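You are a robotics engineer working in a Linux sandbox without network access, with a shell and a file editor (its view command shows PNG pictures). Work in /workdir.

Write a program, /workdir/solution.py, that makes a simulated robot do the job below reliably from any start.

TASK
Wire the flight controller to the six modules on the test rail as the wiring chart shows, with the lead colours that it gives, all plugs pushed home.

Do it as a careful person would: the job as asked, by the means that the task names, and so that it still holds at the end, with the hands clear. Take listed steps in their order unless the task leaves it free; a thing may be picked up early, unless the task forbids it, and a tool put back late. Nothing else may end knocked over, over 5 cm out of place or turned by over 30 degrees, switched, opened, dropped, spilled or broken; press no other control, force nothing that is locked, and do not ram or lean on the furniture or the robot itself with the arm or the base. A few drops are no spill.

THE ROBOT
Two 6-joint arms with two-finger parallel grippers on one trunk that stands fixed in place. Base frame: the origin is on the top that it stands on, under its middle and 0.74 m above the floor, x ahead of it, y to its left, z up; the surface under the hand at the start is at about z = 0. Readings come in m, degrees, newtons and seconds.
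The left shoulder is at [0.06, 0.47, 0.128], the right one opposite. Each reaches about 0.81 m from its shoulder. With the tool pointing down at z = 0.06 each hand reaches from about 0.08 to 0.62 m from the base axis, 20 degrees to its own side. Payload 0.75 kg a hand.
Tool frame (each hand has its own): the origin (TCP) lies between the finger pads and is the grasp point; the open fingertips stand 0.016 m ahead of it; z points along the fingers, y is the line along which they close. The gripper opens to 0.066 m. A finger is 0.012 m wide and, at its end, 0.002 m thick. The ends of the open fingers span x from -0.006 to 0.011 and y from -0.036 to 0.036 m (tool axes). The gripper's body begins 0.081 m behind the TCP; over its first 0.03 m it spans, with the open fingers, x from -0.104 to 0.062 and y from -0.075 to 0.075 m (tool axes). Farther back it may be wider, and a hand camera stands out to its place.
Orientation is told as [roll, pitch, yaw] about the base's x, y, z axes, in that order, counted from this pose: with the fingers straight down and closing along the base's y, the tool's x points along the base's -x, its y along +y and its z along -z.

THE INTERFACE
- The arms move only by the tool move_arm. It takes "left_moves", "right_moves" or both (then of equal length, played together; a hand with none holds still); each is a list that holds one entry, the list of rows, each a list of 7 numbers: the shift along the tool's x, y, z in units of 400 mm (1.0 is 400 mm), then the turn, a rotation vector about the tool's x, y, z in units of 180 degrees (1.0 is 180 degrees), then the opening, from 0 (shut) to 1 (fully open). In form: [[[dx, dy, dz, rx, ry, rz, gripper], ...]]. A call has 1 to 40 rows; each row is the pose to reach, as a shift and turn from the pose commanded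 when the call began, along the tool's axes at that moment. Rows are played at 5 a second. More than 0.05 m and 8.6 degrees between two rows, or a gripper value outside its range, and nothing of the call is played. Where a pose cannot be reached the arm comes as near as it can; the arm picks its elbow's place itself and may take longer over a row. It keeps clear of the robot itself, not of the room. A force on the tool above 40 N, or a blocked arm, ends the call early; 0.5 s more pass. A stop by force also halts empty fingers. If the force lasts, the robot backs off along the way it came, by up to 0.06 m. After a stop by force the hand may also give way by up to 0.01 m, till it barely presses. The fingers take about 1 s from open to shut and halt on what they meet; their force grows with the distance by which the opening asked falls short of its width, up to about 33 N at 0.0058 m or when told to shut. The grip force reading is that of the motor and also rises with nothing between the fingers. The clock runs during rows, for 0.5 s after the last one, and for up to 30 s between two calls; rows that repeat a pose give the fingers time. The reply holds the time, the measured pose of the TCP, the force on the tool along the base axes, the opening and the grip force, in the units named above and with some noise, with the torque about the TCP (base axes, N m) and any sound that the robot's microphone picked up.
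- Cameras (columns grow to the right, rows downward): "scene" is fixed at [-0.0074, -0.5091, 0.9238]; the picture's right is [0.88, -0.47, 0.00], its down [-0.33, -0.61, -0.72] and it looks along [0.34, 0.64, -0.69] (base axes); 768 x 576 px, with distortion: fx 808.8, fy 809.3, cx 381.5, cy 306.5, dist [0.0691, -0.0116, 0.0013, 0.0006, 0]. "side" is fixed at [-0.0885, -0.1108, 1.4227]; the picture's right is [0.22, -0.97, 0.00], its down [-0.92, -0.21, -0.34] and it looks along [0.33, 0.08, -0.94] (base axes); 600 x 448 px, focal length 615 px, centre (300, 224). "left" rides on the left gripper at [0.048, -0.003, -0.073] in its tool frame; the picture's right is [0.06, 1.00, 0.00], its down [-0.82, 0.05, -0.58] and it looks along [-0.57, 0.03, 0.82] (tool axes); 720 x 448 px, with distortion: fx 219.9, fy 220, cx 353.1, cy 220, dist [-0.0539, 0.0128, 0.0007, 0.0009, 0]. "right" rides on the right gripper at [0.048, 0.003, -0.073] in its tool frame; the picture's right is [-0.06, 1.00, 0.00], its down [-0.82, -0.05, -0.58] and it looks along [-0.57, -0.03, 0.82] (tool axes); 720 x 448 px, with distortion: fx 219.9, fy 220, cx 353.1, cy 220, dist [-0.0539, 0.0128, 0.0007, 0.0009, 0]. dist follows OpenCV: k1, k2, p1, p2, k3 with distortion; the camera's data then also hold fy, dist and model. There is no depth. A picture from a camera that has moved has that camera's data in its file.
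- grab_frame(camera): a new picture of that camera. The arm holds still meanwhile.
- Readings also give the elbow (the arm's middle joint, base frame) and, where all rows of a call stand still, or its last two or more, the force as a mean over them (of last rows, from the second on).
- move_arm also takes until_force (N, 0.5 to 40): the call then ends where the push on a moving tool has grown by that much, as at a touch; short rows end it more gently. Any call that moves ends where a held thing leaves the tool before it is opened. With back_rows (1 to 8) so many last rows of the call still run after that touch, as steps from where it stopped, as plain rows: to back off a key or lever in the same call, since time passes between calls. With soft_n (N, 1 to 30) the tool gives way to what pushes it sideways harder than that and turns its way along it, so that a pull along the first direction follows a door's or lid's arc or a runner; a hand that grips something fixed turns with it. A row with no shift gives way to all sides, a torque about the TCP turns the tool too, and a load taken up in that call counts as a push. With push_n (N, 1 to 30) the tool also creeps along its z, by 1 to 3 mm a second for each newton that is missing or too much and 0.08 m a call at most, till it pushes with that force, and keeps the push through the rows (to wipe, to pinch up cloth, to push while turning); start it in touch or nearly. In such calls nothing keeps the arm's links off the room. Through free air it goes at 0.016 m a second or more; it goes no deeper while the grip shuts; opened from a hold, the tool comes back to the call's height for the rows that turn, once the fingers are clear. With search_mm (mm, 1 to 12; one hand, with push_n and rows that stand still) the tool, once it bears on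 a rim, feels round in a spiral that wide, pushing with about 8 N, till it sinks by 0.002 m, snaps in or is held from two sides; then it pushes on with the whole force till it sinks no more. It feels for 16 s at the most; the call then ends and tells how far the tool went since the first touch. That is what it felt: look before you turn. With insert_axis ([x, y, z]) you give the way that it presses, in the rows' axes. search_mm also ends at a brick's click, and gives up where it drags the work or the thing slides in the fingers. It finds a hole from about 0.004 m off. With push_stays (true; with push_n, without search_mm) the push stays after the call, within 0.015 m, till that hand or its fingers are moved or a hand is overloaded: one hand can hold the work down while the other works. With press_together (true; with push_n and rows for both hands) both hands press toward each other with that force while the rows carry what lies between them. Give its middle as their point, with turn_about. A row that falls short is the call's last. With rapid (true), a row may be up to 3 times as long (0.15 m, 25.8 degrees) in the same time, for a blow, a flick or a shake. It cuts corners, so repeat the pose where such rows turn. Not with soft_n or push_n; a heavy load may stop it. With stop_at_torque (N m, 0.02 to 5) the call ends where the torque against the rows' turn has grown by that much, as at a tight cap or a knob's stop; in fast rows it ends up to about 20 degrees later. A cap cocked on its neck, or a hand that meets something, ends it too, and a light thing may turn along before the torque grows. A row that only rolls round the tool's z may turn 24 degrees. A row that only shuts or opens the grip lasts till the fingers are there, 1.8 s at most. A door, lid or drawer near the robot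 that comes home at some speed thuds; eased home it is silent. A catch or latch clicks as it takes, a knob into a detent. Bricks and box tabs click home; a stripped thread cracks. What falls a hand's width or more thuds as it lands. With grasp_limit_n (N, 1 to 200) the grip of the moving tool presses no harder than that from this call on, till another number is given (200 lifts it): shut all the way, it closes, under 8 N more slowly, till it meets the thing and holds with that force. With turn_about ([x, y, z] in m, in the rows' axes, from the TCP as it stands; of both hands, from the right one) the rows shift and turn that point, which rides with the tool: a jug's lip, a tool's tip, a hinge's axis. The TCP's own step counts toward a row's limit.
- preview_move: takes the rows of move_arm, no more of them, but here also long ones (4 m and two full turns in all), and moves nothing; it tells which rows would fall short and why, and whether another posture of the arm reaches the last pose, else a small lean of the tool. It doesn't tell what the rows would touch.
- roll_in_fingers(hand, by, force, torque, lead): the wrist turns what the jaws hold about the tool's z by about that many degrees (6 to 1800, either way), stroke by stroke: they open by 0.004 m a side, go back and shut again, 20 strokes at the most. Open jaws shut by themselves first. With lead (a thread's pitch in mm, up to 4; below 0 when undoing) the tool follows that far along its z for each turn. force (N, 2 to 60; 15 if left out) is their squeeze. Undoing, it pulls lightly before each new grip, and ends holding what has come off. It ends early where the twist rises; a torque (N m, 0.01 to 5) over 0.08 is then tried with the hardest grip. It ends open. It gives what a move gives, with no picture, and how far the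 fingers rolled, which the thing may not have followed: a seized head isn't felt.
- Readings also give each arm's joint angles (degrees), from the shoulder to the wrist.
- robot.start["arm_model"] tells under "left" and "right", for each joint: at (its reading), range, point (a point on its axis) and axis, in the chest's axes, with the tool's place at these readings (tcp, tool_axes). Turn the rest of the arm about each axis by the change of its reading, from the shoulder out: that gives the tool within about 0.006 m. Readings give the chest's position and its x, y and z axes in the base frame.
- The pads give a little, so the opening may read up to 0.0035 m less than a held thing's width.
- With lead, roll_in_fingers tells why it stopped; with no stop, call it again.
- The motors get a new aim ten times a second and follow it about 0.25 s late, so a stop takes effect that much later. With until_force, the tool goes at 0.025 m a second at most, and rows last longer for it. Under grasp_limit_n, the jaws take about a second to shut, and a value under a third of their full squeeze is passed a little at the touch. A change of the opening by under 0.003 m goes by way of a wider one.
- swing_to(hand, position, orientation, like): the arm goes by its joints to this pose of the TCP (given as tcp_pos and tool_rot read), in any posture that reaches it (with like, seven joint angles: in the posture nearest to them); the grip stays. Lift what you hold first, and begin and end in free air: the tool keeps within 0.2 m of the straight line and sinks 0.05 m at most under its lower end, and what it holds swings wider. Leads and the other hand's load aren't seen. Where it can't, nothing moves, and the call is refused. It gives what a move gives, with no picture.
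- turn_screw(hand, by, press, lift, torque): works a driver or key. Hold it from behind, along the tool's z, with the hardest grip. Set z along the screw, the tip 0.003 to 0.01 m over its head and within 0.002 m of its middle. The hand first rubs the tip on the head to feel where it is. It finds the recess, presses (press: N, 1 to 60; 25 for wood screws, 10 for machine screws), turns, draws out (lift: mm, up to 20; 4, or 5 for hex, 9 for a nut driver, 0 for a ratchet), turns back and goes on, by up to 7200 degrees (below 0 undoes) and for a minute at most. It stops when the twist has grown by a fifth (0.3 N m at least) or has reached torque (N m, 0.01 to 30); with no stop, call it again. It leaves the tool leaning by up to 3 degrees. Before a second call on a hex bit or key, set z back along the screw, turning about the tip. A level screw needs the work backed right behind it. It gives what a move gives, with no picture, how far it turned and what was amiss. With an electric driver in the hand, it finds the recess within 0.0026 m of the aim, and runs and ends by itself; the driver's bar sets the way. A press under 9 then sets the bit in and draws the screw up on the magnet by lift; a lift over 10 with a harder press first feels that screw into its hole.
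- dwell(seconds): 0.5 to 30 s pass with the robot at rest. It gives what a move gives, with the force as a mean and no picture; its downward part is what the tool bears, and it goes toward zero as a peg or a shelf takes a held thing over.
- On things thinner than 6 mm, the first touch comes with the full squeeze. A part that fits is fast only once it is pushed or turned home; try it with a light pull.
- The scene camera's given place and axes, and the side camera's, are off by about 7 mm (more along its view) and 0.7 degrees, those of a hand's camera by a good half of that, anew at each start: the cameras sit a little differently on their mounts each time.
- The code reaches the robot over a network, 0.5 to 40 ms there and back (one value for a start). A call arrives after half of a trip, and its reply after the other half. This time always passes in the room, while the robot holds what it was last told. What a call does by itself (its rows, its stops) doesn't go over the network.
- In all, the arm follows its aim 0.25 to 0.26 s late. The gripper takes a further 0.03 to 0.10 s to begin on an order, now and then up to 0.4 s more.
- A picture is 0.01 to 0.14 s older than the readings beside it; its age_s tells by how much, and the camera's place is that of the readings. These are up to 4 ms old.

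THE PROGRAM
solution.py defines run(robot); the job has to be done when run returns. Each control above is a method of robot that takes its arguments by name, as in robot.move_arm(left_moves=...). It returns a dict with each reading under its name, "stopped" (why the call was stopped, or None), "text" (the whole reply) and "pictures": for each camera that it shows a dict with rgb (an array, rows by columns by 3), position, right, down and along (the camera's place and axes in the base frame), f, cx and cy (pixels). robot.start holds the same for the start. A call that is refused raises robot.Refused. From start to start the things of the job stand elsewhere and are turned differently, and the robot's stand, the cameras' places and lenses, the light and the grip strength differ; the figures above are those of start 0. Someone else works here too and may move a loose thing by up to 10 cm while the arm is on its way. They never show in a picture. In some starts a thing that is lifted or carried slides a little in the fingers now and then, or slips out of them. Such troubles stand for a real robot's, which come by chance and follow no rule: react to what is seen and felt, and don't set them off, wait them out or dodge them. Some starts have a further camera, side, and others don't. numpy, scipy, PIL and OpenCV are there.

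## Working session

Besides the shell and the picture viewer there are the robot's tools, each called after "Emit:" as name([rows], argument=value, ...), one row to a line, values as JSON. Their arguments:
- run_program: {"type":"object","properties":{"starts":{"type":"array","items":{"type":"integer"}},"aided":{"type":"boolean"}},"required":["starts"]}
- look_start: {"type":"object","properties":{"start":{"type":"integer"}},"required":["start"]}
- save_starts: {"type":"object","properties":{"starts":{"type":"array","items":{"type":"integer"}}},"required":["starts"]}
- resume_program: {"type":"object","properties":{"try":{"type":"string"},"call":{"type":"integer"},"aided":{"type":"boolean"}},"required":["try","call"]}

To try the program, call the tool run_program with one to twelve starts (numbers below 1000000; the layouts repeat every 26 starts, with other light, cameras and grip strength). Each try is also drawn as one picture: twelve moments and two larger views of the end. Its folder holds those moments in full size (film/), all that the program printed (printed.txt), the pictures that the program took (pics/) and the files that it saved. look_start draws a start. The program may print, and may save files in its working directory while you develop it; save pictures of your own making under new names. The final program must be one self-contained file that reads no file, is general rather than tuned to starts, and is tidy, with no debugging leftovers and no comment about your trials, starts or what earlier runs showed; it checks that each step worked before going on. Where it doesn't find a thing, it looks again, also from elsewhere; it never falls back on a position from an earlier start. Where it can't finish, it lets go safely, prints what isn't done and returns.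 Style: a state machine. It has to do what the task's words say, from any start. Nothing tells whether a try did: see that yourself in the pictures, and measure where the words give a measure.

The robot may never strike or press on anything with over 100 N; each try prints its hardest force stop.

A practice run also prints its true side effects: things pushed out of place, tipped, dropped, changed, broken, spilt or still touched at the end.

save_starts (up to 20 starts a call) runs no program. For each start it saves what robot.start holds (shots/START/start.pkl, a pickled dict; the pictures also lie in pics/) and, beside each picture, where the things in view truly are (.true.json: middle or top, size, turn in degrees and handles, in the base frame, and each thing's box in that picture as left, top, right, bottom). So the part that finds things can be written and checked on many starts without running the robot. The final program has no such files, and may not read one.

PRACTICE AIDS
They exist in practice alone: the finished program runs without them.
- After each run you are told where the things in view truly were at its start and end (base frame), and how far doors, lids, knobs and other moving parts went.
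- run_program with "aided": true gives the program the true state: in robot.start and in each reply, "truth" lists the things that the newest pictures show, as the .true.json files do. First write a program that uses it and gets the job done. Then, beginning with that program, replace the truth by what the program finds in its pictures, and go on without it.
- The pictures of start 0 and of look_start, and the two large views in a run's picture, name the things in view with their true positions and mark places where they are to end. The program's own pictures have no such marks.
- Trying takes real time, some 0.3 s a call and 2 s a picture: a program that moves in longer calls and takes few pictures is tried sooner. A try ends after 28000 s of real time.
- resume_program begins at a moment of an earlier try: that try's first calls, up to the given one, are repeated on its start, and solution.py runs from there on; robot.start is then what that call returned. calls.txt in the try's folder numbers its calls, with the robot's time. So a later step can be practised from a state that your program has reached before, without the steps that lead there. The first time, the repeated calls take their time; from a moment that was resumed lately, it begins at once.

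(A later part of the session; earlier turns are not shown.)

```bash
cd /workdir && sed -n 1,520p solution.py
```

```text
"""Wire the flight controller to the six modules on the test rail, as the wiring chart shows."""
import functools
import itertools
from collections import Counter, namedtuple

import cv2
import numpy as np
from scipy.optimize import least_squares, linear_sum_assignment
from scipy.sparse import coo_matrix
from scipy.sparse.csgraph import connected_components
from scipy.spatial.distance import cdist
from scipy.spatial.transform import Rotation

# The robot (m, s, radians).
FINGERS_DOWN = np.diag([-1.0, 1.0, -1.0])
FULL_OPENING = 0.066
ROW_TIME, ROW_TURN, MOST_LAG = 0.2, np.radians(7), 0.06
EASY_STRETCH, MOST_STRETCH, FOOT_RANGE, HAND_RANGE = 0.92, 0.965, 0.21, 0.585
TRUNK_RADIUS, FOOT_RADIUS = 0.045, 0.075
FINGER_END = np.array([0.003, 0.0, 0.016])          # middle of the fingers' ends, tool axes
FINGER_OUTLINE = np.array([[-0.010, -0.0002, -0.058], [-0.0025, -0.0002, 0.0163], [0.0085, -0.0002, 0.0165],
                           [0.0085, 0.002, 0.0165], [0.017, 0.028, -0.030], [0.019, 0.07, -0.040]])
JOINT_LEAD = np.radians([[-0.2, -0.9, -0.45, -0.15, -0.3, -0.2], [0.2, 0.2, 0.45, 0.35, 0.2, 0.2]])
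LEAD_RANGE = np.radians([0.7, 2.0, 2.4, 1.0, 1.2, 0.7])
ERROR_SPREAD = np.array([1e-5] + [0.035] * 5 + [0.007] * 3 + [0.004] * 2 + [0.008])

# The rail, in its own frame: x = 0 is its face, y = 0 the controller's middle, z = 0 the bench.
PORT_Y = 0.029 * (2.5 - np.arange(6))
MODULE_Y = np.array([0.245, 0.190, 0.135, -0.135, -0.190, -0.245])
SOCKET_Y = np.r_[PORT_Y, MODULE_Y]
SOCKET_Z = 0.021
SOCKET_RIM, SOCKET_MOUTH = np.array([0.0128, 0.0074]), np.array([0.0110, 0.0056])

# A plug, in its own frame: x toward its tip from the middle of its body, y along its width.
BODY_HALF, TIP = np.array([0.010, 0.007, 0.005]), 0.017
CABLE_RADIUS, CABLE_LENGTH, CABLE_STEP, CABLE_STEPS = 0.00175, 0.34, 0.005, 68
PLAN_STEP, PLAN_Z = 0.001, 0.004

# Paints as they look in white light, and how far (degrees) their hue may stray.
PAINTS = {"red": ((180, 35, 35), 11), "orange": ((235, 115, 38), 11), "yellow": ((205, 168, 25), 13),
          "green": ((50, 140, 68), 22), "blue": ((48, 100, 200), 20), "purple": ((78, 44, 150), 18)}
CONTROLLER_PAINT = (40, 95, 72)
LEADS = ("white", "yellow", "orange", "red", "green", "blue")
LYING_SPREAD = (0.01, 0.01, 0.0005, 0.05, 0.05, 0.4)
LOOSE_SPREAD = (0.005, 0.005, 0.003, 0.3, 0.2, 0.2)
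SEATED_SPREAD = (0.004, 0.001, 0.0007, 0.02, 0.03, 0.03)
HELD_SPREAD = (0.003, 0.0004, 0.003, 0.015, 0.2, 0.015)
RAIL_DEPTH, RAIL_END = 0.048, 0.285
BENCH_DEPTH, BENCH_END = 0.43, 0.325
RAIL_BOXES = [((-0.007, -RAIL_END, -0.01), (RAIL_DEPTH + 0.007, RAIL_END, 0.007)),
              ((0.0, -0.267, 0.0), (RAIL_DEPTH, 0.267, 0.046)),
              ((0.008, -0.262, 0.0), (RAIL_DEPTH, 0.262, 0.058)),
              ((0.018, 0.115, 0.0), (RAIL_DEPTH, 0.155, 0.085)), ((0.018, -0.155, 0.0), (RAIL_DEPTH, -0.115, 0.085))]

# Handling.
TILTS, LEAST_TILT = (0, 10, 20, 30), 5
PLUG_OPENING, CABLE_OPENING, PINCH_Z = 0.024, 0.016, -0.0003
CABLE_SQUEEZE, FULL_SQUEEZE = 12, 200
MOST_HOISTS, MOST_SETBACKS, MOST_STEPS = 4, 10, 100
MAP_CORNER, MAP_STEP, MAP_SHAPE = np.array([0.14, 0.48]), 0.004, (170, 240)


# --------------------------------------------------------------------------- geometry

def pose(rotation=np.eye(3), place=(0, 0, 0)):
    matrix = np.eye(4)
    matrix[:3, :3], matrix[:3, 3] = rotation, place
    return matrix


def turn(vector):
    return cv2.Rodrigues(np.asarray(vector, float))[0]


def turn_vector(rotation):
    return Rotation.from_matrix(rotation).as_rotvec()


def euler(roll, pitch, yaw):
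    return Rotation.from_euler("xyz", [roll, pitch, yaw], degrees=True).as_matrix()


def inverse(matrix):
    return pose(matrix[:3, :3].T, -matrix[:3, :3].T @ matrix[:3, 3])


def apply(matrix, points):
    return np.asarray(points) @ matrix[:3, :3].T + matrix[:3, 3]


def shifted(matrix, shift):
    return pose(place=shift) @ matrix


def difference(goal, present):
    """Shift and turn from one pose to another, along the fixed axes."""
    return np.r_[goal[:3, 3] - present[:3, 3], turn_vector(goal[:3, :3] @ present[:3, :3].T)]


def nudged(matrix, step):
    return pose(turn(step[3:]) @ matrix[:3, :3], matrix[:3, 3] + step[:3])


def hand_pose(place, tilt=0.0, yaw=0.0):
    """The fingers point down, leaning forward by tilt, turned about the vertical by yaw (degrees)."""
    return pose(euler(0, -tilt, yaw) @ FINGERS_DOWN, place)


def wrapped(degrees):
    return (degrees + 180.0) % 360.0 - 180.0


def bearing(vectors):
    """The direction of vectors on the bench, in degrees."""
    return np.degrees(np.arctan2(vectors[..., 1], vectors[..., 0]))


def towards(degrees):
    return np.stack([np.cos(np.radians(degrees)), np.sin(np.radians(degrees))], -1)


def vertex(before, at, after):
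    """Where the parabola through three samples has its top, from the middle one."""
    bend = before - 2 * at + after
    return float(np.clip(0.5 * (before - after) / bend, -1, 1)) if bend < 0 else 0.0


# --------------------------------------------------------------------------- pictures

class Picture:
    """A hand camera's picture. Its pose follows the arm's calibration and is told in the arm's frame."""

    def __init__(self, arm, data):
        self.arm, self.rgb = arm, np.ascontiguousarray(data["rgb"])
        self.focal = np.array([data["f"], data.get("fy", data["f"])])
        self.centre = np.array([data["cx"], data["cy"]]) - 0.5
        self.dist = np.array(data.get("dist", np.zeros(5)), float)
        u, _, v = np.linalg.svd(np.stack([data["right"], data["down"], data["along"]], 1))
        self.read_pose = pose(u @ v, data["position"])
        self.read_tool, self.joints, self.opening = arm.reading, arm.joints, arm.opening
        self.features, self.layers, self.shadow = None, None, 0.0
        self.refresh()

    def pose_with(self, errors):
        return self.arm.bend(self.joints, errors[:6]) @ self.read_pose @ pose(turn(errors[6:9]), errors[9:12])

    def refresh(self):
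        self.pose = self.arm.frame @ self.pose_with(self.arm.errors)
        self.tool = self.arm.frame @ self.arm.bend(self.joints, self.arm.errors[:6]) @ self.read_tool
        self.clear = self.clear_of_fingers(0.0)
        self.clear_inside = self.clear_of_fingers(0.0012)

    def pixels(self, seen):
        """Pixels of points that are given in the camera's own axes."""
        depth = np.maximum(seen[..., 2], 1e-4)
        x, y = np.clip(seen[..., 0] / depth, -4, 4), np.clip(seen[..., 1] / depth, -4, 4)
        k1, k2, p1, p2, k3 = self.dist
        r2 = x * x + y * y
        gain = 1 + r2 * (k1 + r2 * (k2 + r2 * k3))
        return self.centre + self.focal * np.stack([x * gain + 2 * p1 * x * y + p2 * (r2 + 2 * x * x),
                                                    y * gain + p1 * (r2 + 2 * y * y) + 2 * p2 * x * y], -1)

    def project(self, points):
        return self.pixels(apply(inverse(self.pose), points))

    def rays(self, pixels):
        """Unit directions through pixels, in the camera's own axes."""
        lens = np.array([[self.focal[0], 0, self.centre[0]], [0, self.focal[1], self.centre[1]], [0, 0, 1]])
        flat = cv2.undistortPointsIter(np.asarray(pixels, float).reshape(-1, 1, 2), lens, self.dist,
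                                       None, None, (3, 30, 1e-9))[:, 0]
        rays = np.c_[flat, np.ones(len(flat))]
        return rays / np.linalg.norm(rays, axis=1)[:, None]

    def shows(self, point):
        """Whether a point lies within the picture."""
        seen = apply(inverse(self.pose), point)
        pixel = self.pixels(seen)
        return bool(seen[2] > 0.02 and (pixel > 0).all() and (pixel < self.rgb.shape[1::-1]).all())

    def clear_of_fingers(self, pad):
        """1 where the gripper doesn't hide the room; with a pad, also what lies between its fingers."""
        height, width = self.rgb.shape[:2]
        clear = np.ones((height, width), np.float32)
        for side in (1, -1):
            corners = (FINGER_OUTLINE + [0, self.opening / 2 + pad, 0]) * [1, side, 1]
            outline = np.concatenate([np.linspace(a, b, 8) for a, b in zip(corners, corners[1:])])
            line = self.project(apply(self.tool, outline))
            edge = width if side > 0 else -1
            line = np.r_[[[line[0, 0], height]], line, [[edge, line[-1, 1]], [edge, height]]]
            cv2.fillPoly(clear, [np.round(line * 8).astype(np.int32)], 0, shift=3)
        return clear

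    def sample(self, layer, points):
        """A layer of the picture, read where a grid of points falls; 0 outside it."""
        return read_at(layer, self.project(points))


def read_at(layer, pixels):
    """A layer's values at a list or a grid of pixels; 0 outside it."""
    pixels = np.asarray(pixels, np.float32)
    return cv2.remap(layer, pixels[..., 0], pixels[..., 1], cv2.INTER_LINEAR).reshape(pixels.shape[:-1] + layer.shape[2:])


def grid(origin, across, down, columns, rows):
    """Points of a plane, one for each pixel of a flat view of it."""
    return (np.asarray(origin) + np.arange(columns)[None, :, None] * np.asarray(across)
            + np.arange(rows)[:, None, None] * np.asarray(down))


# --------------------------------------------------------------------------- the arm

class Arm:
    """One arm. Poses are true ones, in the rail's frame once that is known; 'reading' and 'aim' are the motors'."""

    def __init__(self, robot, name):
        self.robot, self.name = robot, name
        model = robot.start["arm_model"][name]
        chest = np.array(robot.start["chest position"])
        self.used = [j for j, axis in enumerate(model["axis"]) if np.any(axis)]
        self.axes = np.array(model["axis"])[self.used]
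        self.axes /= np.linalg.norm(self.axes, axis=1)[:, None]
        self.points = np.array(model["point"])[self.used] + chest
        self.zero = np.radians(model["at"])[self.used]
        self.limits = np.radians(model["range"])[self.used]
        u, _, v = np.linalg.svd(np.array(model["tool_axes"]).T)
        self.tool_at_zero = pose(u @ v, np.array(model["tcp"]) + chest)
        self.wrist = apply(inverse(self.tool_at_zero), self.points[4])
        self.length = np.linalg.norm(self.points[[2, 4]] - self.points[[1, 2]], axis=1).sum()
        self.errors, self.heard = np.zeros(12), ""
        self.frame = np.eye(4)
        self.read(robot.start)
        self.aim, self.aim_known, self.grip = self.reading, False, min(1.0, self.opening / FULL_OPENING)
        self.lead, self.way = JOINT_LEAD.copy(), np.zeros(6, int)
        self.survey, self.room, self.white, self.mat = [], None, None, None

    # -- kinematics

    def chain(self, joints):
        """The tool's pose and its Jacobian."""
        link, lines = np.eye(4), []
        for axis, point, angle in zip(self.axes, self.points, joints - self.zero):
            lines.append((link[:3, :3] @ axis, apply(link, point)))
            rotation = turn(axis * angle)
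            link = link @ pose(rotation, point - rotation @ point)
        tool = link @ self.tool_at_zero
        axes, points = np.array(lines).transpose(1, 0, 2)
        return tool, np.c_[np.cross(axes, tool[:3, 3] - points), axes].T

    def bend(self, joints, offsets):
        """What offsets of the joints do to the hand."""
        return self.chain(joints + offsets)[0] @ inverse(self.chain(joints)[0])

    def solve(self, goal, joints):
        """Joint angles for a pose, and how far (m) they fall short of it."""
        weight = np.array([1, 1, 1, 0.2, 0.2, 0.2])
        for _ in range(40):
            tool, jacobian = self.chain(joints)
            miss, jacobian = weight * difference(goal, tool), weight[:, None] * jacobian
            if np.linalg.norm(miss) < 1e-6:
                break
            step = np.linalg.solve(jacobian.T @ jacobian + 1e-5 * np.eye(6), jacobian.T @ miss)
            joints = np.clip(joints + step / max(1, np.abs(step).max() / 0.3), *self.limits.T)
        return joints, np.linalg.norm(miss)

    def joints_for(self, goal, start=None):
        """The joint readings at which the hand truly has this pose, and how far they fall short."""
        goal, start = inverse(self.frame) @ goal, (self.joints if start is None else start) + self.errors[:6]
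        joints, short = self.solve(goal, start)
        if joints[5] in self.limits[5]:             # the wrist has to roll the other way round
            joints, short = min((joints, short), self.solve(goal, joints * [1, 1, 1, 1, 1, -1]), key=lambda way: way[1])
        return joints - self.errors[:6], short

    def stretch(self, goal):
        """The share of its length that the arm needs for a pose."""
        return np.linalg.norm(apply(goal, self.wrist) - self.shoulder) / self.length

    def cramped(self, goal):
        """Whether a low pose brings the gripper too near to the arm's own foot or to the trunk."""
        from_foot, from_trunk = (np.linalg.norm(goal[:2, 3] - place[:2]) for place in (self.shoulder, self.frame[:, 3]))
        return goal[2, 3] < 0.12 and (from_foot < 0.185 + 0.08 * np.linalg.norm(goal[:2, 2]) or from_trunk < 0.12)

    def reaches(self, *goals):
        """Whether the hand can go through these poses, one after the other, without unwinding its wrist between them."""
        joints = None
        for goal in goals:
            if self.stretch(goal) > MOST_STRETCH or self.cramped(goal):
                return False
            before, (joints, short) = joints, self.joints_for(goal, joints)
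            if short > 1e-4 or np.minimum(joints - self.limits[:, 0], self.limits[:, 1] - joints).min() < np.radians(3):
                return False
            if before is not None and abs(joints[5] - before[5]) > np.pi:
                return False
        return True

    def leaned(self, goal):
        """A pose in free air, its fingers leaned outward as far as the arm's length asks."""
        axis = np.cross(goal[:3, 3] - self.shoulder, (0, 0, 1))
        trials = [pose(turn(axis / np.linalg.norm(axis) * angle) @ goal[:3, :3], goal[:3, 3]) for angle in np.radians(range(0, 41, 5))]
        return next((trial for trial in trials if self.stretch(trial) < EASY_STRETCH), trials[-1])

    @property
    def shoulder(self):
        return apply(self.frame, self.points[1])

    @property
    def tool(self):
        return self.frame @ self.bend(self.joints, self.errors[:6]) @ self.reading

    # -- talking to the robot

    def read(self, reply):
        name = self.name
        self.reading = pose(euler(*reply[name + "_tool_rot"]) @ FINGERS_DOWN, reply[name + "_tcp_pos"])
        self.angles = list(reply[name + "_joint angles"])
        self.joints = self.solve(self.reading, np.radians(self.angles)[self.used])[0]
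        self.opening, self.squeeze = reply[name + "_opening"], reply[name + "_grip_force"]
        self.force = np.array(reply[name + "_contact_force"])
        self.stopped, self.text = reply["stopped"], reply["text"]
        self.heard += "".join(line for line in self.text.splitlines() if line.startswith("heard"))

    def look(self):
        return Picture(self, self.robot.grab_frame(camera=self.name)["pictures"][self.name])

    def has_heard(self, sound):
        """Whether this sound came since it was last asked for."""
        heard, self.heard = sound in self.heard, self.heard.replace(sound, "")
        return heard

    def renew_aim(self):
        """At the start, and after a stop or a push, the robot holds an aim that it doesn't tell: give it a new one."""
        self.aim, self.aim_known = self.reading, False
        angles = Rotation.from_matrix(self.aim[:3, :3] @ FINGERS_DOWN).as_euler("xyz", degrees=True)
        try:
            self.read(self.robot.swing_to(hand=self.name, position=self.aim[:3, 3].tolist(), orientation=angles.tolist(), like=self.angles))
        except self.robot.Refused:
            return
        self.aim_known = not self.stopped

    def play(self, aims, grip=None, speed=0.2, rest=0, **options):
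        """Lead the motors' aim through these poses. False if the call was stopped or fell short."""
        self.grip = self.grip if grip is None else grip
        path, last = [], self.aim
        for aim in aims:
            step = difference(aim, last)
            count = max(np.linalg.norm(step[:3]) / (speed * ROW_TIME), np.linalg.norm(step[3:]) / ROW_TURN, 1)
            count = int(np.ceil(count - 1e-6))
            path += [nudged(last, step * (k + 1) / count) for k in range(count)]
            last = aim
        path += path[-1:] * rest
        for first in range(0, len(path), 40):
            part = [inverse(self.aim) @ aim for aim in path[first:first + 40]]
            rows = [np.r_[row[:3, 3] / 0.4, turn_vector(row[:3, :3]) / np.pi, self.grip].tolist() for row in part]
            self.read(self.robot.move_arm(**{self.name + "_moves": [rows]}, **options))
            self.aim = path[first + len(rows) - 1]
            short = "out of reach" in self.text or np.linalg.norm((self.aim - self.reading)[:3, 3]) > MOST_LAG
            if self.stopped or short or "push_n" in options:
                self.renew_aim()
                return False
        return True

    # -- moving against the joints' friction

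    def note_leads(self, before, learning):
        """Each joint trails its aim by a lead that depends on the way it moves; keep those up to date."""
        lead, went = self.solve(self.aim, self.joints)[0] - self.joints, self.joints - before
        for j in np.flatnonzero(np.abs(went) > np.radians(0.04)):
            self.way[j] = way = int(went[j] > 0)
            if learning[j]:
                change = 0.7 * (lead[j] - self.lead[way, j])
                self.lead[:, j] += np.where(np.arange(2) == way, change, 0.5 * change)
        self.lead = np.clip(self.lead, JOINT_LEAD - LEAD_RANGE, JOINT_LEAD + LEAD_RANGE)

    def move(self, *goals, **options):
        """Go through true poses; the hand ends some millimetres off."""
        if not self.aim_known:
            self.renew_aim()
        aims, joints = [], self.joints
        for goal in goals:
            before, joints = joints, self.joints_for(goal, joints)[0]
            way = np.clip((joints - before) / np.radians(0.5), -1, 1)
            aim = self.chain(joints + self.lead.mean(0) + 0.4 * way * (self.lead[1] - self.lead[0]))[0]
            if abs(joints[5] - before[5]) > np.radians(120):
                aims.append(pose(self.chain((before + joints) / 2)[0][:3, :3], (aim + [self.aim, *aims][-1])[:3, 3] / 2))
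            aims.append(aim)
        if not self.play(aims, **options):
            return False
        self.note_leads(before, np.abs(joints - before) > np.radians(1.5))
        return True

    def creep(self, goal, slack=0.0008, free=True, **options):
        """One short step to a true pose, through free air or not. A joint turns back only if it is off by more than the slack."""
        before, wanted = self.joints, self.joints_for(goal)[0]
        lever = np.maximum(np.linalg.norm(self.chain(before)[1][:3], axis=0), 0.06)
        way, every = (wanted > before).astype(int), np.arange(6)
        moving = np.abs(wanted - before) * lever > np.where(way == self.way, 0.00015, slack)
        aimed = np.where(moving, wanted + self.lead[way, every], self.solve(self.aim, before)[0])
        if not self.play([self.chain(aimed)[0]], **{"speed": 0.025, **options}):
            return False
        moving &= free
        stuck = moving & (np.abs(self.joints - before) < np.radians(0.04))
        self.lead[way, every] += stuck * (2 * way - 1) * np.minimum(np.abs(wanted - before), 0.1 * (self.lead[1] - self.lead[0]))
        self.note_leads(before, moving)
        return True

    def miss(self, goal):
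        return difference(goal, self.tool)

    def settle(self, goal, within=0.001, tries=4, **options):
        """Creep till the hand is that near to a true pose."""
        for _ in range(tries):
            if np.linalg.norm(self.miss(goal)[:3]) < within or not self.creep(goal, **options):
                break
        return np.linalg.norm(self.miss(goal)[:3]) < within

    def ease(self):
        """Stay, but stop pressing on what the hand touches."""
        return self.play([self.chain(self.joints + self.lead.mean(0))[0]])

    def fingers(self, opening, rest=2, squeeze=FULL_SQUEEZE):
        return self.play([self.aim], grip=opening / FULL_OPENING, rest=rest, grasp_limit_n=squeeze)


# --------------------------------------------------------------------------- self-calibration

def features_of(picture):
    if picture.features is None:
        mask = cv2.erode((picture.clear > 0).astype(np.uint8), np.ones((11, 11)))
        sift = cv2.SIFT_create(contrastThreshold=0.02, enable_precise_upscale=True)
        keys, words = sift.detectAndCompute(cv2.cvtColor(picture.rgb, cv2.COLOR_RGB2GRAY), mask)
        small = [k for k, key in enumerate(keys) if key.size < 9]
        picture.features = (np.array([keys[k].pt for k in small]), words[small]) if len(small) > 2 else ([], [])
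    return picture.features


def feature_tracks(pictures, poses):
    """Features seen in three pictures or more: for each sighting its picture, its track and its pixel."""
    found = [features_of(picture) for picture in pictures]
    first = np.cumsum([0] + [len(pixels) for pixels, _ in found])
    usable = [i for i, (pixels, _) in enumerate(found) if len(pixels)]
    rays = {i: pictures[i].rays(found[i][0]) @ poses[i][:3, :3].T for i in usable}
    links = [(0, 0)]
    for i, j in itertools.combinations(usable, 2):
        for best, second in cv2.BFMatcher().knnMatch(found[i][1], found[j][1], 2):
            if best.distance < 0.72 * second.distance:
                normal = np.cross(poses[j][:3, 3] - poses[i][:3, 3], rays[i][best.queryIdx])
                if abs(normal @ rays[j][best.trainIdx]) < 0.06 * np.linalg.norm(normal):
                    links.append((first[i] + best.queryIdx, first[j] + best.trainIdx))
    graph = coo_matrix((np.ones(len(links)), np.array(links).T), shape=(first[-1] + 1,) * 2)
    track = connected_components(graph, directed=False)[1][:-1]
    shot = np.repeat(np.arange(len(pictures)), np.diff(first))
    counts = np.zeros((len(track) + 1, len(pictures)), int)
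    np.add.at(counts, (track, shot), 1)
    keep = ((counts.sum(1) >= 3) & (counts.max(1) == 1))[track]
    pixels = np.concatenate([np.reshape(pixels, (-1, 2)) for pixels, _ in found])
    return shot[keep], np.unique(track[keep], return_inverse=True)[1], pixels[keep]


def summed(index, values):
    total = np.zeros((index.max() + 1,) + values.shape[1:])
    np.add.at(total, index, values)
    return total


def calibrate(arm):
    """Bundle adjustment of the survey pictures: finds the joints' offsets and how the camera sits on the hand.

    Leaves the points that it found in arm.room (base frame). False if the pictures don't bear it out."""
    pictures, errors = arm.survey, arm.errors.copy()

    def poses_with(values):
        return np.array([picture.pose_with(values) for picture in pictures])

    def misses(poses, points):
        seen = np.einsum("nji,nj->ni", poses[shot, :3, :3], points[track] - poses[shot, :3, 3])
        return pictures[0].pixels(seen) - pixels

    poses = poses_with(errors)
    shot, track, pixels = feature_tracks(pictures, poses)
    if len(shot) < 150:
        return False
    rays = np.einsum("nij,nj->ni", poses[shot, :3, :3], pictures[0].rays(pixels))
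    across = np.eye(3) - rays[:, :, None] * rays[:, None, :]
    points = np.linalg.solve(summed(track, across) + 1e-9 * np.eye(3), summed(track, across @ poses[shot, :3, 3:]))[..., 0]
    far = np.linalg.norm(points[track] - poses[shot, :3, 3], axis=1)
    wild = summed(track, (np.linalg.norm(misses(poses, points), axis=1) > 18) | (far > 0.8) | (far < 0.03)) > 0
    keep = ~wild[track]
    if keep.sum() < 150:
        return False
    shot, track, pixels, points = shot[keep], (np.cumsum(~wild) - 1)[track[keep]], pixels[keep], points[~wild]

    for step in range(18):
        miss = misses(poses, points)
        weight = 4 / (1 + (miss ** 2).sum(1) / max(0.3, 5 * 0.75 ** step) ** 2)
        by_error = np.stack([misses(poses_with(errors + d), points) - miss for d in 1e-6 * np.eye(12)], -1) / 1e-6
        by_point = np.stack([misses(poses, points + d) - miss for d in 1e-6 * np.eye(3)], -1) / 1e-6
        weighted = (by_point * weight[:, None, None]).transpose(0, 2, 1)
        own = np.linalg.inv(summed(track, weighted @ by_point) + 10 * np.eye(3))
        mixed, pull = summed(track, weighted @ by_error), summed(track, weighted @ miss[..., None])
        normal = (np.einsum("n,nai,naj->ij", weight, by_error, by_error) + np.diag(ERROR_SPREAD ** -2.0)
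                  - np.einsum("pai,paj->ij", mixed, own @ mixed))
        slope = (np.einsum("n,nai,na->i", weight, by_error, miss) + errors / ERROR_SPREAD ** 2
                 - np.einsum("pai,pa->i", mixed, (own @ pull)[..., 0]))
        change = -np.linalg.solve(normal, slope)
        errors, points = errors + change, points - (own @ (pull + mixed @ change[:, None]))[..., 0]
        poses = poses_with(errors)

    miss = np.linalg.norm(misses(poses, points), axis=1)
    if np.median(miss) > 0.6:
        return False
    arm.errors, arm.room = errors, points[summed(track, miss > 1) == 0]
    for picture in pictures:
        picture.refresh()
    return True


# --------------------------------------------------------------------------- the rail

def on_rail(points, margin=0.0):
    return (points[..., 0] > -margin) & (points[..., 0] < RAIL_DEPTH + margin) & (np.abs(points[..., 1]) < RAIL_END + margin)
```

Emit:
run_program(starts=[208,209,210,211,212,213,214,215], aided=false)

```text
start 208: the program ran to its end; ended at 1199 s after 841 calls; force stops 0; side effects: none; picture: runs/032_start208/film.png
truly, at the start (base frame, m): blue signal lead middle [0.308, 0.17, 0.005]; blue signal plug middle [0.389, 0.229, 0.005], turned -71.0 degrees; blue signal plug middle [0.399, 0.214, 0.005], turned -52.0 degrees; yellow signal lead middle [0.479, -0.048, 0.023]; yellow signal plug middle [0.564, -0.054, 0.005], turned -130.0 degrees; yellow signal plug middle [0.562, -0.094, 0.006], turned -132.0 degrees; green signal lead middle [0.342, 0.481, 0.002]; green signal plug middle [0.439, 0.444, 0.005], turned -123.0 degrees; green signal plug middle [0.415, 0.407, 0.005], turned -123.0 degrees; white signal lead middle [0.222, 0.163, 0.003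]; white signal plug middle [0.31, 0.024, 0.005], turned -155.0 degrees; white signal plug middle [0.07, 0.225, 0.005], turned 67.0 degrees; orange signal lead middle [0.337, 0.281, 0.002]; orange signal plug middle [0.431, 0.303, 0.005], turned -76.0 degrees; orange signal plug middle [0.442, 0.26, 0.005], turned -76.0 degrees; red signal lead middle [0.337, 0.14, 0.003]
truly, at the end (base frame, m): blue signal lead middle [0.4, 0.293, 0.014]; blue signal plug middle [0.462, 0.437, 0.022], turned -90.0 degrees; blue signal plug middle [0.462, 0.148, 0.022], turned -91.0 degrees; yellow signal lead middle [0.387, 0.289, 0.031]; yellow signal plug middle [0.462, 0.382, 0.022], turned -89.0 degrees; yellow signal plug middle [0.462, 0.235, 0.022], turned -91.0 degrees; green signal lead middle [0.368, 0.252, 0.008]; green signal plug middle [0.462, 0.327, 0.022], turned -90.0 degrees; green signal plug middle [0.462, 0.177, 0.022], turned -90.0 degrees; white signal lead middle [0.375, 0.162, 0.011]; white signal plug middle [0.462, 0.057, 0.021], turned 90.0 degrees; white signal plug middle [0.462, 0.264, 0.022], turned 90.0 degrees; orange signal lead middle [0.366, 0.073, 0.01]; orange signal plug middle [0.462, 0.119, 0.021], turned -90.0 degrees; orange signal plug middle [0.461, 0.002, 0.023], turned -88.0 degrees; red signal lead middle [0.39, 0.072, 0.024]
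All six leads are wired.

start 209: the program ran to its end; ended at 1245 s after 894 calls; force stops 0; side effects: none; picture: runs/032_start209/film.png
truly, at the start (base frame, m): blue signal lead middle [0.277, 0.226, 0.002]; blue signal plug middle [0.376, 0.254, 0.005], turned -86.0 degrees; blue signal plug middle [0.379, 0.211, 0.005], turned -86.0 degrees; yellow signal lead middle [0.319, -0.086, 0.002]; yellow signal plug middle [0.407, -0.031, 0.005], turned -70.0 degrees; yellow signal plug middle [0.422, -0.072, 0.005], turned -70.0 degrees; green signal lead middle [0.253, 0.37, 0.003]; green signal plug middle [0.333, 0.437, 0.005], turned -65.0 degrees; green signal plug middle [0.352, 0.399, 0.005], turned -64.0 degrees; white signal lead middle [0.346, 0.111, 0.003]; white signal plug middle [0.443, 0.073, 0.005], turned -124.0 degrees; white signal plug middle [0.419, 0.037, 0.005], turned -124.0 degrees; orange signal lead middle [0.313, 0.365, 0.002]; orange signal plug middle [0.418, 0.378, 0.005], turned -95.0 degrees; orange signal plug middle [0.41, 0.334, 0.005], turned -94.0 degrees; red signal lead middle [0.316, 0.161, 0.003]
truly, at the end (base frame, m): blue signal lead middle [0.402, 0.292, 0.023]; blue signal plug middle [0.462, 0.437, 0.022], turned -90.0 degrees; blue signal plug middle [0.462, 0.148, 0.022], turned -90.0 degrees; yellow signal lead middle [0.367, 0.301, 0.018]; yellow signal plug middle [0.462, 0.382, 0.022], turned -90.0 degrees; yellow signal plug middle [0.462, 0.235, 0.022], turned -90.0 degrees; green signal lead middle [0.393, 0.276, 0.021]; green signal plug middle [0.462, 0.327, 0.022], turned -90.0 degrees; green signal plug middle [0.462, 0.177, 0.022], turned -90.0 degrees; white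 signal lead middle [0.376, 0.161, 0.009]; white signal plug middle [0.462, 0.264, 0.022], turned -90.0 degrees; white signal plug middle [0.462, 0.057, 0.022], turned -90.0 degrees; orange signal lead middle [0.365, 0.062, 0.01]; orange signal plug middle [0.462, 0.119, 0.022], turned -90.0 degrees; orange signal plug middle [0.462, 0.002, 0.022], turned -90.0 degrees; red signal lead middle [0.389, 0.077, 0.01]
white lead: its cable isn't where it was
red lead: the fingers didn't get down beside its plug
All six leads are wired.

start 210: the program ran to its end; ended at 1060 s after 772 calls; force stops 0; side effects: none; picture: runs/032_start210/film.png
truly, at the start (base frame, m): blue signal lead middle [0.274, 0.251, 0.002]; blue signal plug middle [0.377, 0.24, 0.005], turned -108.0 degrees; blue signal plug middle [0.363, 0.198, 0.005], turned -109.0 degrees; yellow signal lead middle [0.323, -0.09, 0.002]; yellow signal plug middle [0.423, -0.062, 0.005], turned -87.0 degrees; yellow signal plug middle [0.425, -0.105, 0.005], turned -87.0 degrees; green signal lead middle [0.34, 0.504, 0.002]; green signal plug middle [0.441, 0.483, 0.005], turned -114.0 degrees; green signal plug middle [0.424, 0.443, 0.005], turned -114.0 degrees; white signal lead middle [0.208, 0.177, 0.002]; white signal plug middle [0.311, 0.192, 0.005], turned -94.0 degrees; white signal plug middle [0.308, 0.148, 0.005], turned -94.0 degrees; orange signal lead middle [0.227, 0.294, 0.003]; orange signal plug middle [0.32, 0.332, 0.005], turned -79.0 degrees; orange signal plug middle [0.332, 0.296, 0.005], turned -82.0 degrees; red signal lead middle [0.336, 0.114, 0.002]
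truly, at the end (base frame, m): blue signal lead middle [0.4, 0.292, 0.012]; blue signal plug middle [0.462, 0.437, 0.022], turned -90.0 degrees; blue signal plug middle [0.462, 0.148, 0.022], turned -90.0 degrees; yellow signal lead middle [0.367, 0.308, 0.011]; yellow signal plug middle [0.462, 0.382, 0.022], turned -90.0 degrees; yellow signal plug middle [0.462, 0.235, 0.023], turned -90.0 degrees; green signal lead middle [0.367, 0.25, 0.012]; green signal plug middle [0.462, 0.327, 0.023], turned -90.0 degrees; green signal plug middle [0.462, 0.177, 0.022], turned -90.0 degrees; white signal lead middle [0.376, 0.16, 0.009]; white signal plug middle [0.462, 0.265, 0.022], turned -90.0 degrees; white signal plug middle [0.462, 0.057, 0.022], turned -90.0 degrees; orange signal lead middle [0.364, 0.062, 0.008]; orange signal plug middle [0.462, 0.119, 0.022], turned -90.0 degrees; orange signal plug middle [0.462, 0.002, 0.021], turned -91.0 degrees; red signal lead middle [0.388, 0.077, 0.014]
All six leads are wired.

start 211: the program ran to its end; ended at 1106 s after 783 calls; force stops 0; side effects: none; picture: runs/032_start211/film.png
truly, at the start (base frame, m): blue signal lead middle [0.345, 0.241, 0.002]; blue signal plug middle [0.449, 0.245, 0.005], turned -100.0 degrees; blue signal plug middle [0.441, 0.202, 0.005], turned -100.0 degrees; yellow signal lead middle [0.328, 0.001, 0.002]; yellow signal plug middle [0.431, -0.009, 0.005], turned -108.0 degrees; yellow signal plug middle [0.418, -0.051, 0.005], turned -108.0 degrees; green signal lead middle [0.275, 0.463, 0.002]; green signal plug middle [0.376, 0.444, 0.005], turned -113.0 degrees; green signal plug middle [0.359, 0.403, 0.005], turned -113.0 degrees; white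 signal lead middle [0.304, 0.096, 0.002]; white signal plug middle [0.406, 0.08, 0.005], turned -111.0 degrees; white signal plug middle [0.391, 0.039, 0.005], turned -111.0 degrees; orange signal lead middle [0.349, 0.36, 0.002]; orange signal plug middle [0.451, 0.342, 0.005], turned -112.0 degrees; orange signal plug middle [0.434, 0.302, 0.005], turned -112.0 degrees; red signal lead middle [0.263, 0.187, 0.003]
truly, at the end (base frame, m): blue signal lead middle [0.4, 0.292, 0.016]; blue signal plug middle [0.462, 0.437, 0.022], turned -90.0 degrees; blue signal plug middle [0.462, 0.148, 0.022], turned -90.0 degrees; yellow signal lead middle [0.368, 0.303, 0.013]; yellow signal plug middle [0.462, 0.382, 0.023], turned -90.0 degrees; yellow signal plug middle [0.462, 0.235, 0.022], turned -90.0 degrees; green signal lead middle [0.367, 0.256, 0.011]; green signal plug middle [0.462, 0.327, 0.022], turned -90.0 degrees; green signal plug middle [0.462, 0.177, 0.022], turned -90.0 degrees; white signal lead middle [0.375, 0.161, 0.009]; white signal plug middle [0.462, 0.264, 0.022], turned -90.0 degrees; white signal plug middle [0.462, 0.058, 0.022], turned -92.0 degrees; orange signal lead middle [0.365, 0.067, 0.009]; orange signal plug middle [0.462, 0.119, 0.022], turned -90.0 degrees; orange signal plug middle [0.462, 0.002, 0.022], turned -90.0 degrees; red signal lead middle [0.389, 0.076, 0.01]
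All six leads are wired.

start 212: the program ran to its end; ended at 1045 s after 746 calls; force stops 0; side effects: none; picture: runs/032_start212/film.png
truly, at the start (base frame, m): blue signal lead middle [0.274, 0.227, 0.003]; blue signal plug middle [0.364, 0.278, 0.005], turned -72.0 degrees; blue signal plug middle [0.378, 0.236, 0.005], turned -72.0 degrees; yellow signal lead middle [0.282, -0.062, 0.002]; yellow signal plug middle [0.362, 0.003, 0.005], turned -64.0 degrees; yellow signal plug middle [0.382, -0.034, 0.005], turned -62.0 degrees; green signal lead middle [0.311, 0.429, 0.002]; green signal plug middle [0.415, 0.439, 0.005], turned -97.0 degrees; green signal plug middle [0.409, 0.395, 0.005], turned -97.0 degrees; white signal lead middle [0.338, 0.035, 0.002]; white signal plug middle [0.436, 0.07, 0.005], turned -82.0 degrees; white signal plug middle [0.442, 0.027, 0.005], turned -82.0 degrees; orange signal lead middle [0.341, 0.335, 0.002]; orange signal plug middle [0.445, 0.328, 0.005], turned -106.0 degrees; orange signal plug middle [0.432, 0.285, 0.005], turned -106.0 degrees; red signal lead middle [0.331, 0.202, 0.002]
truly, at the end (base frame, m): blue signal lead middle [0.401, 0.292, 0.011]; blue signal plug middle [0.462, 0.437, 0.022], turned -90.0 degrees; blue signal plug middle [0.462, 0.148, 0.022], turned -90.0 degrees; yellow signal lead middle [0.367, 0.307, 0.01]; yellow signal plug middle [0.462, 0.382, 0.022], turned -90.0 degrees; yellow signal plug middle [0.462, 0.235, 0.022], turned -90.0 degrees; green signal lead middle [0.367, 0.249, 0.012]; green signal plug middle [0.462, 0.327, 0.022], turned -90.0 degrees; green signal plug middle [0.462, 0.177, 0.022], turned -90.0 degrees; white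 signal lead middle [0.374, 0.16, 0.014]; white signal plug middle [0.462, 0.264, 0.022], turned -90.0 degrees; white signal plug middle [0.462, 0.057, 0.022], turned -90.0 degrees; orange signal lead middle [0.365, 0.068, 0.008]; orange signal plug middle [0.462, 0.119, 0.022], turned -90.0 degrees; orange signal plug middle [0.462, 0.002, 0.022], turned -90.0 degrees; red signal lead middle [0.388, 0.075, 0.012]
All six leads are wired.

start 213: the program ran to its end; ended at 1065 s after 770 calls; force stops 0; side effects: none; picture: runs/032_start213/film.png
truly, at the start (base frame, m): blue signal lead middle [0.29, 0.254, 0.002]; blue signal plug middle [0.394, 0.254, 0.005], turned -102.0 degrees; blue signal plug middle [0.385, 0.211, 0.005], turned -102.0 degrees; yellow signal lead middle [0.271, -0.023, 0.002]; yellow signal plug middle [0.374, -0.04, 0.005], turned -112.0 degrees; yellow signal plug middle [0.357, -0.081, 0.005], turned -112.0 degrees; green signal lead middle [0.285, 0.442, 0.003]; green signal plug middle [0.384, 0.468, 0.005], turned -82.0 degrees; green signal plug middle [0.387, 0.428, 0.005], turned -86.0 degrees; white signal lead middle [0.29, 0.062, 0.002]; white signal plug middle [0.393, 0.067, 0.005], turned -99.0 degrees; white signal plug middle [0.386, 0.024, 0.005], turned -99.0 degrees; orange signal lead middle [0.342, 0.384, 0.002]; orange signal plug middle [0.445, 0.377, 0.005], turned -106.0 degrees; orange signal plug middle [0.434, 0.334, 0.005], turned -106.0 degrees; red signal lead middle [0.346, 0.17, 0.002]
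truly, at the end (base frame, m): blue signal lead middle [0.398, 0.292, 0.018]; blue signal plug middle [0.462, 0.437, 0.022], turned -90.0 degrees; blue signal plug middle [0.462, 0.148, 0.022], turned -92.0 degrees; yellow signal lead middle [0.367, 0.309, 0.008]; yellow signal plug middle [0.462, 0.382, 0.022], turned -90.0 degrees; yellow signal plug middle [0.462, 0.235, 0.022], turned -90.0 degrees; green signal lead middle [0.367, 0.25, 0.012]; green signal plug middle [0.462, 0.327, 0.022], turned -90.0 degrees; green signal plug middle [0.462, 0.177, 0.022], turned -90.0 degrees; white signal lead middle [0.375, 0.161, 0.01]; white signal plug middle [0.462, 0.264, 0.022], turned -90.0 degrees; white signal plug middle [0.462, 0.057, 0.022], turned -90.0 degrees; orange signal lead middle [0.365, 0.059, 0.009]; orange signal plug middle [0.462, 0.119, 0.021], turned -90.0 degrees; orange signal plug middle [0.462, 0.002, 0.022], turned -90.0 degrees; red signal lead middle [0.389, 0.074, 0.012]
blue lead: the fingers didn't get its cable alone
green lead: its cable slipped or caught while it was lifted
All six leads are wired.

start 214: the program ran to its end; ended at 1317 s after 930 calls; force stops 0; side effects: none; picture: runs/032_start214/film.png
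truly, at the start (base frame, m): blue signal lead middle [0.322, 0.267, 0.002]; blue signal plug middle [0.426, 0.264, 0.005], turned -104.0 degrees; blue signal plug middle [0.415, 0.221, 0.005], turned -104.0 degrees; yellow signal lead middle [0.34, -0.063, 0.002]; yellow signal plug middle [0.438, -0.031, 0.005], turned -84.0 degrees; yellow signal plug middle [0.443, -0.075, 0.005], turned -84.0 degrees; green signal lead middle [0.258, 0.356, 0.003]; green signal plug middle [0.333, 0.427, 0.005], turned -59.0 degrees; green signal plug middle [0.356, 0.389, 0.005], turned -59.0 degrees; white signal lead middle [0.285, 0.099, 0.004]; white signal plug middle [0.386, 0.069, 0.005], turned -120.0 degrees; white signal plug middle [0.361, 0.029, 0.005], turned -117.0 degrees; orange signal lead middle [0.329, 0.335, 0.002]; orange signal plug middle [0.433, 0.345, 0.005], turned -97.0 degrees; orange signal plug middle [0.427, 0.301, 0.005], turned -97.0 degrees; red signal lead middle [0.3, 0.105, 0.003]
truly, at the end (base frame, m): blue signal lead middle [0.405, 0.285, 0.01]; blue signal plug middle [0.462, 0.437, 0.022], turned -90.0 degrees; blue signal plug middle [0.462, 0.148, 0.022], turned -90.0 degrees; yellow signal lead middle [0.368, 0.306, 0.011]; yellow signal plug middle [0.462, 0.382, 0.022], turned -90.0 degrees; yellow signal plug middle [0.462, 0.235, 0.022], turned -90.0 degrees; green signal lead middle [0.367, 0.253, 0.01]; green signal plug middle [0.462, 0.327, 0.022], turned -90.0 degrees; green signal plug middle [0.462, 0.177, 0.022], turned -90.0 degrees; white signal lead middle [0.407, 0.165, 0.012]; white signal plug middle [0.462, 0.057, 0.022], turned -90.0 degrees; white signal plug middle [0.462, 0.264, 0.022], turned -90.0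 degrees; orange signal lead middle [0.364, 0.059, 0.009]; orange signal plug middle [0.462, 0.119, 0.022], turned -90.0 degrees; orange signal plug middle [0.462, 0.002, 0.022], turned -90.0 degrees; red signal lead middle [0.39, 0.075, 0.009]
white lead: its plug didn't go in
yellow lead: its cable isn't where it was
red lead: the fingers didn't get down beside its plug
yellow lead: the fingers didn't get its cable alone
All six leads are wired.

start 215: the program ran to its end; ended at 1071 s after 776 calls; force stops 0; side effects: none; picture: runs/032_start215/film.png
truly, at the start (base frame, m): blue signal lead middle [0.315, 0.255, 0.002]; blue signal plug middle [0.418, 0.267, 0.005], turned -96.0 degrees; blue signal plug middle [0.413, 0.223, 0.005], turned -96.0 degrees; yellow signal lead middle [0.331, -0.032, 0.004]; yellow signal plug middle [0.433, -0.05, 0.005], turned -113.0 degrees; yellow signal plug middle [0.416, -0.092, 0.005], turned -111.0 degrees; green signal lead middle [0.311, 0.426, 0.002]; green signal plug middle [0.405, 0.471, 0.005], turned -76.0 degrees; green signal plug middle [0.415, 0.428, 0.005], turned -76.0 degrees; white signal lead middle [0.343, -0.013, 0.004]; white signal plug middle [0.429, 0.049, 0.005], turned -67.0 degrees; white signal plug middle [0.443, 0.006, 0.005], turned -65.0 degrees; orange signal lead middle [0.244, 0.345, 0.002]; orange signal plug middle [0.346, 0.327, 0.005], turned -111.0 degrees; orange signal plug middle [0.333, 0.297, 0.005], turned -105.0 degrees; red signal lead middle [0.333, 0.13, 0.002]
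truly, at the end (base frame, m): blue signal lead middle [0.401, 0.293, 0.011]; blue signal plug middle [0.462, 0.437, 0.022], turned -90.0 degrees; blue signal plug middle [0.462, 0.149, 0.023], turned -92.0 degrees; yellow signal lead middle [0.367, 0.307, 0.01]; yellow signal plug middle [0.462, 0.382, 0.022], turned -90.0 degrees; yellow signal plug middle [0.462, 0.235, 0.022], turned -90.0 degrees; green signal lead middle [0.367, 0.253, 0.009]; green signal plug middle [0.462, 0.327, 0.022], turned -90.0 degrees; green signal plug middle [0.462, 0.177, 0.022], turned -90.0 degrees; white signal lead middle [0.375, 0.159, 0.011]; white signal plug middle [0.462, 0.264, 0.022], turned -90.0 degrees; white signal plug middle [0.462, 0.057, 0.022], turned -91.0 degrees; orange signal lead middle [0.068, 0.316, 0.003]; orange signal plug middle [0.178, 0.381, 0.005], turned -65.0 degrees; orange signal plug middle [0.149, 0.291, 0.005], turned -74.0 degrees; red signal lead middle [0.388, 0.078, 0.013]
white lead: the fingers didn't get down beside its plug
Not wired: the orange lead(s).
```

View /workdir/runs/032_start215/film.png

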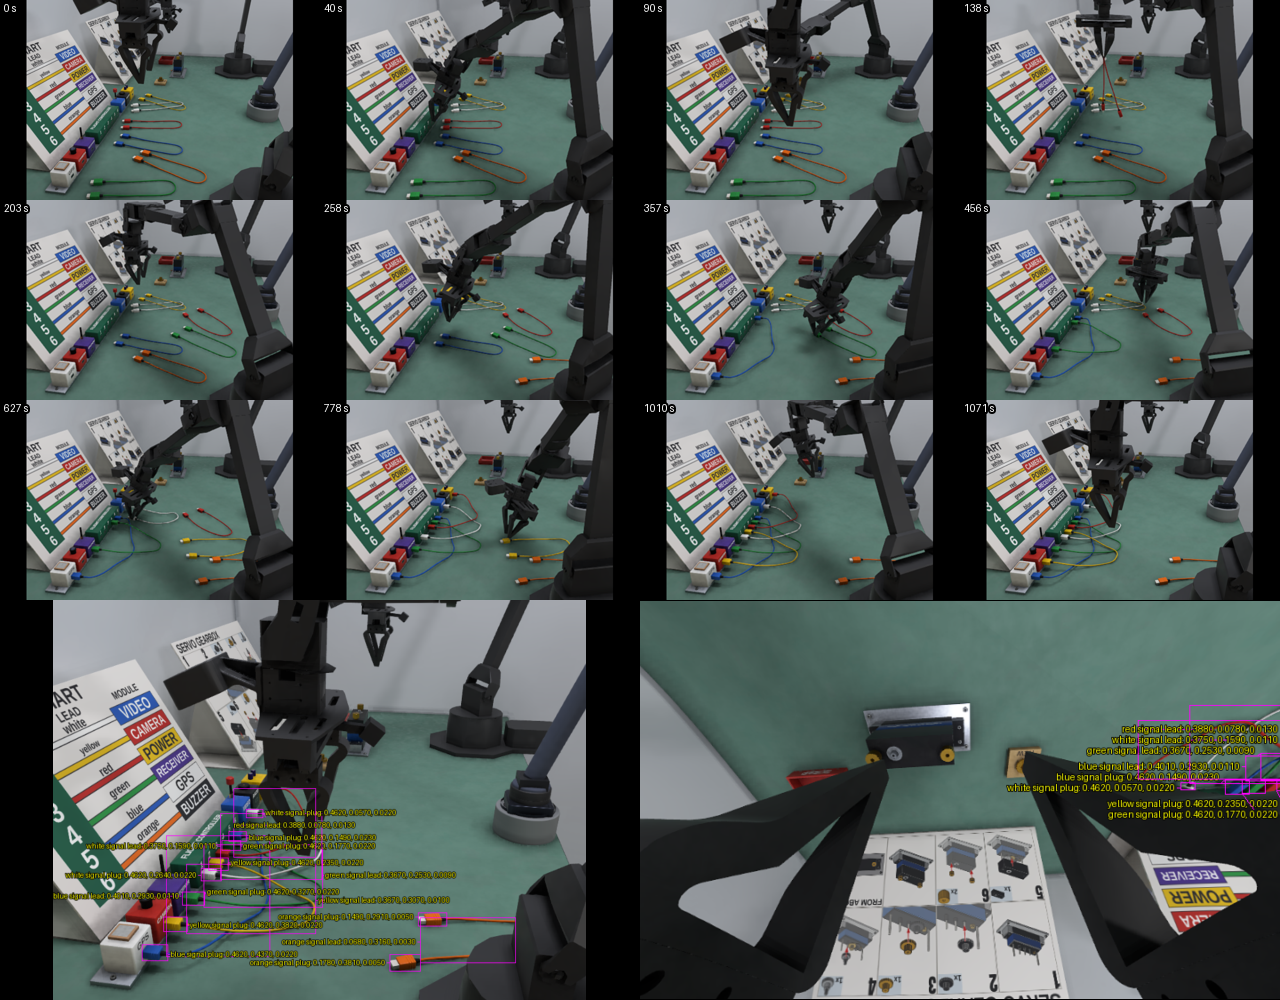

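```bash
cd /workdir && cat runs/032_start215/printed.txt; ls runs/032_start215 runs/032_start215/film; ls runs/032_start215/pics | wc -l; cat fin.py; wc -l src/*
```

```text
white lead: the fingers didn't get down beside its plug
Not wired: the orange lead(s).
runs/032_start215:
calls.txt
film
film.png
pics
printed.txt
solution.py

runs/032_start215/film:
00_0s.png
01_40s.png
02_90s.png
03_138s.png
04_203s.png
05_258s.png
06_357s.png
07_456s.png
08_627s.png
09_778s.png
10_1010s.png
11_1071s.png
486
"""replay a final-build try from its pics/ folder"""
from off import *
import json
_S=fake(0)
def mount(arm):
    d=_S.start['pictures'][arm.name]; return inverse(arm.reading0)@Picture(arm,d).read_pose
class Try:
    def __init__(s,run,st):
        s.dir=rundir(run,st); s.files={int(os.path.basename(f).split('_')[0]):f for f in glob.glob(s.dir+'/pics/*.png') if not os.path.basename(f).startswith('000')}
        s.nums=sorted(s.files); s.calls=[(int(l.split()[0]),float(l.split()[1])) for l in open(s.dir+'/calls.txt') if 'grab_frame' in l]
        s.arms={n:Arm(_S,n) for n in ('left','right')}
        for a in s.arms.values(): a.reading0=a.reading; a.mount=mount(a); a.j0=a.joints
        c=f'/workdir/tmp/fin_{run}_{st}.pkl'
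        if os.path.exists(c):
            for n,v in pickle.load(open(c,'rb')).items(): s.arms[n].__dict__.update(v)
            return
        for n,k in (('left',0),('right',None)):
            a=s.arms[n]; mine=[x for x in s.nums if n in s.files[x][-10:]]
            first=len(FIRST_VIEWS[n]); a.survey=[s.pic(x) for x in mine[:first]]; assert calibrate(a)
            if n=='left': set_frame(a,inverse(max((spot_controller(p) for p in a.survey[-3:]),key=lambda f:f[0])[1]))
            else: set_frame(a,s.arms['left'].frame)
            a.survey+=[s.pic(x) for x in mine[first:first+len(NEAR_VIEWS[n])]]; assert calibrate(a) and fit_rail(a); learn_colours(a); a.survey=[]
        pickle.dump({n:{k:getattr(a,k) for k in ('errors','frame','white','mat')} for n,a in s.arms.items()},open(c,'wb'))
    def time(s,n): return s.calls[s.nums.index(n)]
    def pic(s,n,opening=0.066):
        f=s.files[n]; a=s.arms['left' if 'left' in f[-10:] else 'right']; d=json.load(open(f[:-3]+'json')); d['rgb']=cv2.imread(f)[...,::-1]
        u,_,v=np.linalg.svd(np.stack([d['right'],d['down'],d['along']],1)); a.reading=pose(u@v,d['position'])@inverse(a.mount)
        a.joints=a.solve(a.reading,a.j0)[0]; a.opening=opening
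        return Picture(a,d)
    def scans(s):
        out=[]
        for i,n in enumerate(s.nums):
            d=json.load(open(s.files[n][:-3]+'json'))
            if 'left' in s.files[n][-10:] and i>25:
                t=s.pic(n).tool
                if np.linalg.norm(t[:3,3]-OVERVIEWS[0][:3])<0.02 and abs(t[:3,2]@view_pose(OVERVIEWS[0])[:3,2])>0.995: out.append(s.nums[i:i+5])
        return out
if __name__=='__main__':
    T=Try(int(sys.argv[1]),int(sys.argv[2])); sc=T.scans(); print(len(T.nums),len(T.calls),[x[0] for x in sc])
    if len(sys.argv)>3: sc=[x for x in sc if int(sys.argv[3].split('-')[0])<=x[0]<=int(sys.argv[3].split('-')[1])]
    S=0.0019 if len(sc)>6 else 0.0012
    sheet('a',[label(top([T.pic(n) for n in x],x0=0.08,x1=-0.43,y0=0.35,y1=-0.35,s=S),f'{x[0]} {T.time(x[0])}') for x in sc[:24]],4 if len(sc)>6 else 2 if len(sc)<5 else 3)
    60 src/00_head.py
    65 src/10_geometry.py
    83 src/20_picture.py
   217 src/30_arm.py
    94 src/40_calibrate.py
   119 src/50_rail.py
    49 src/55_colour.py
   179 src/60_plugs.py
   171 src/62_cables.py
    89 src/65_chart.py
    54 src/70_survey.py
    80 src/75_grasps.py
   293 src/77_planner.py
   347 src/80_job.py
  1900 total
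```

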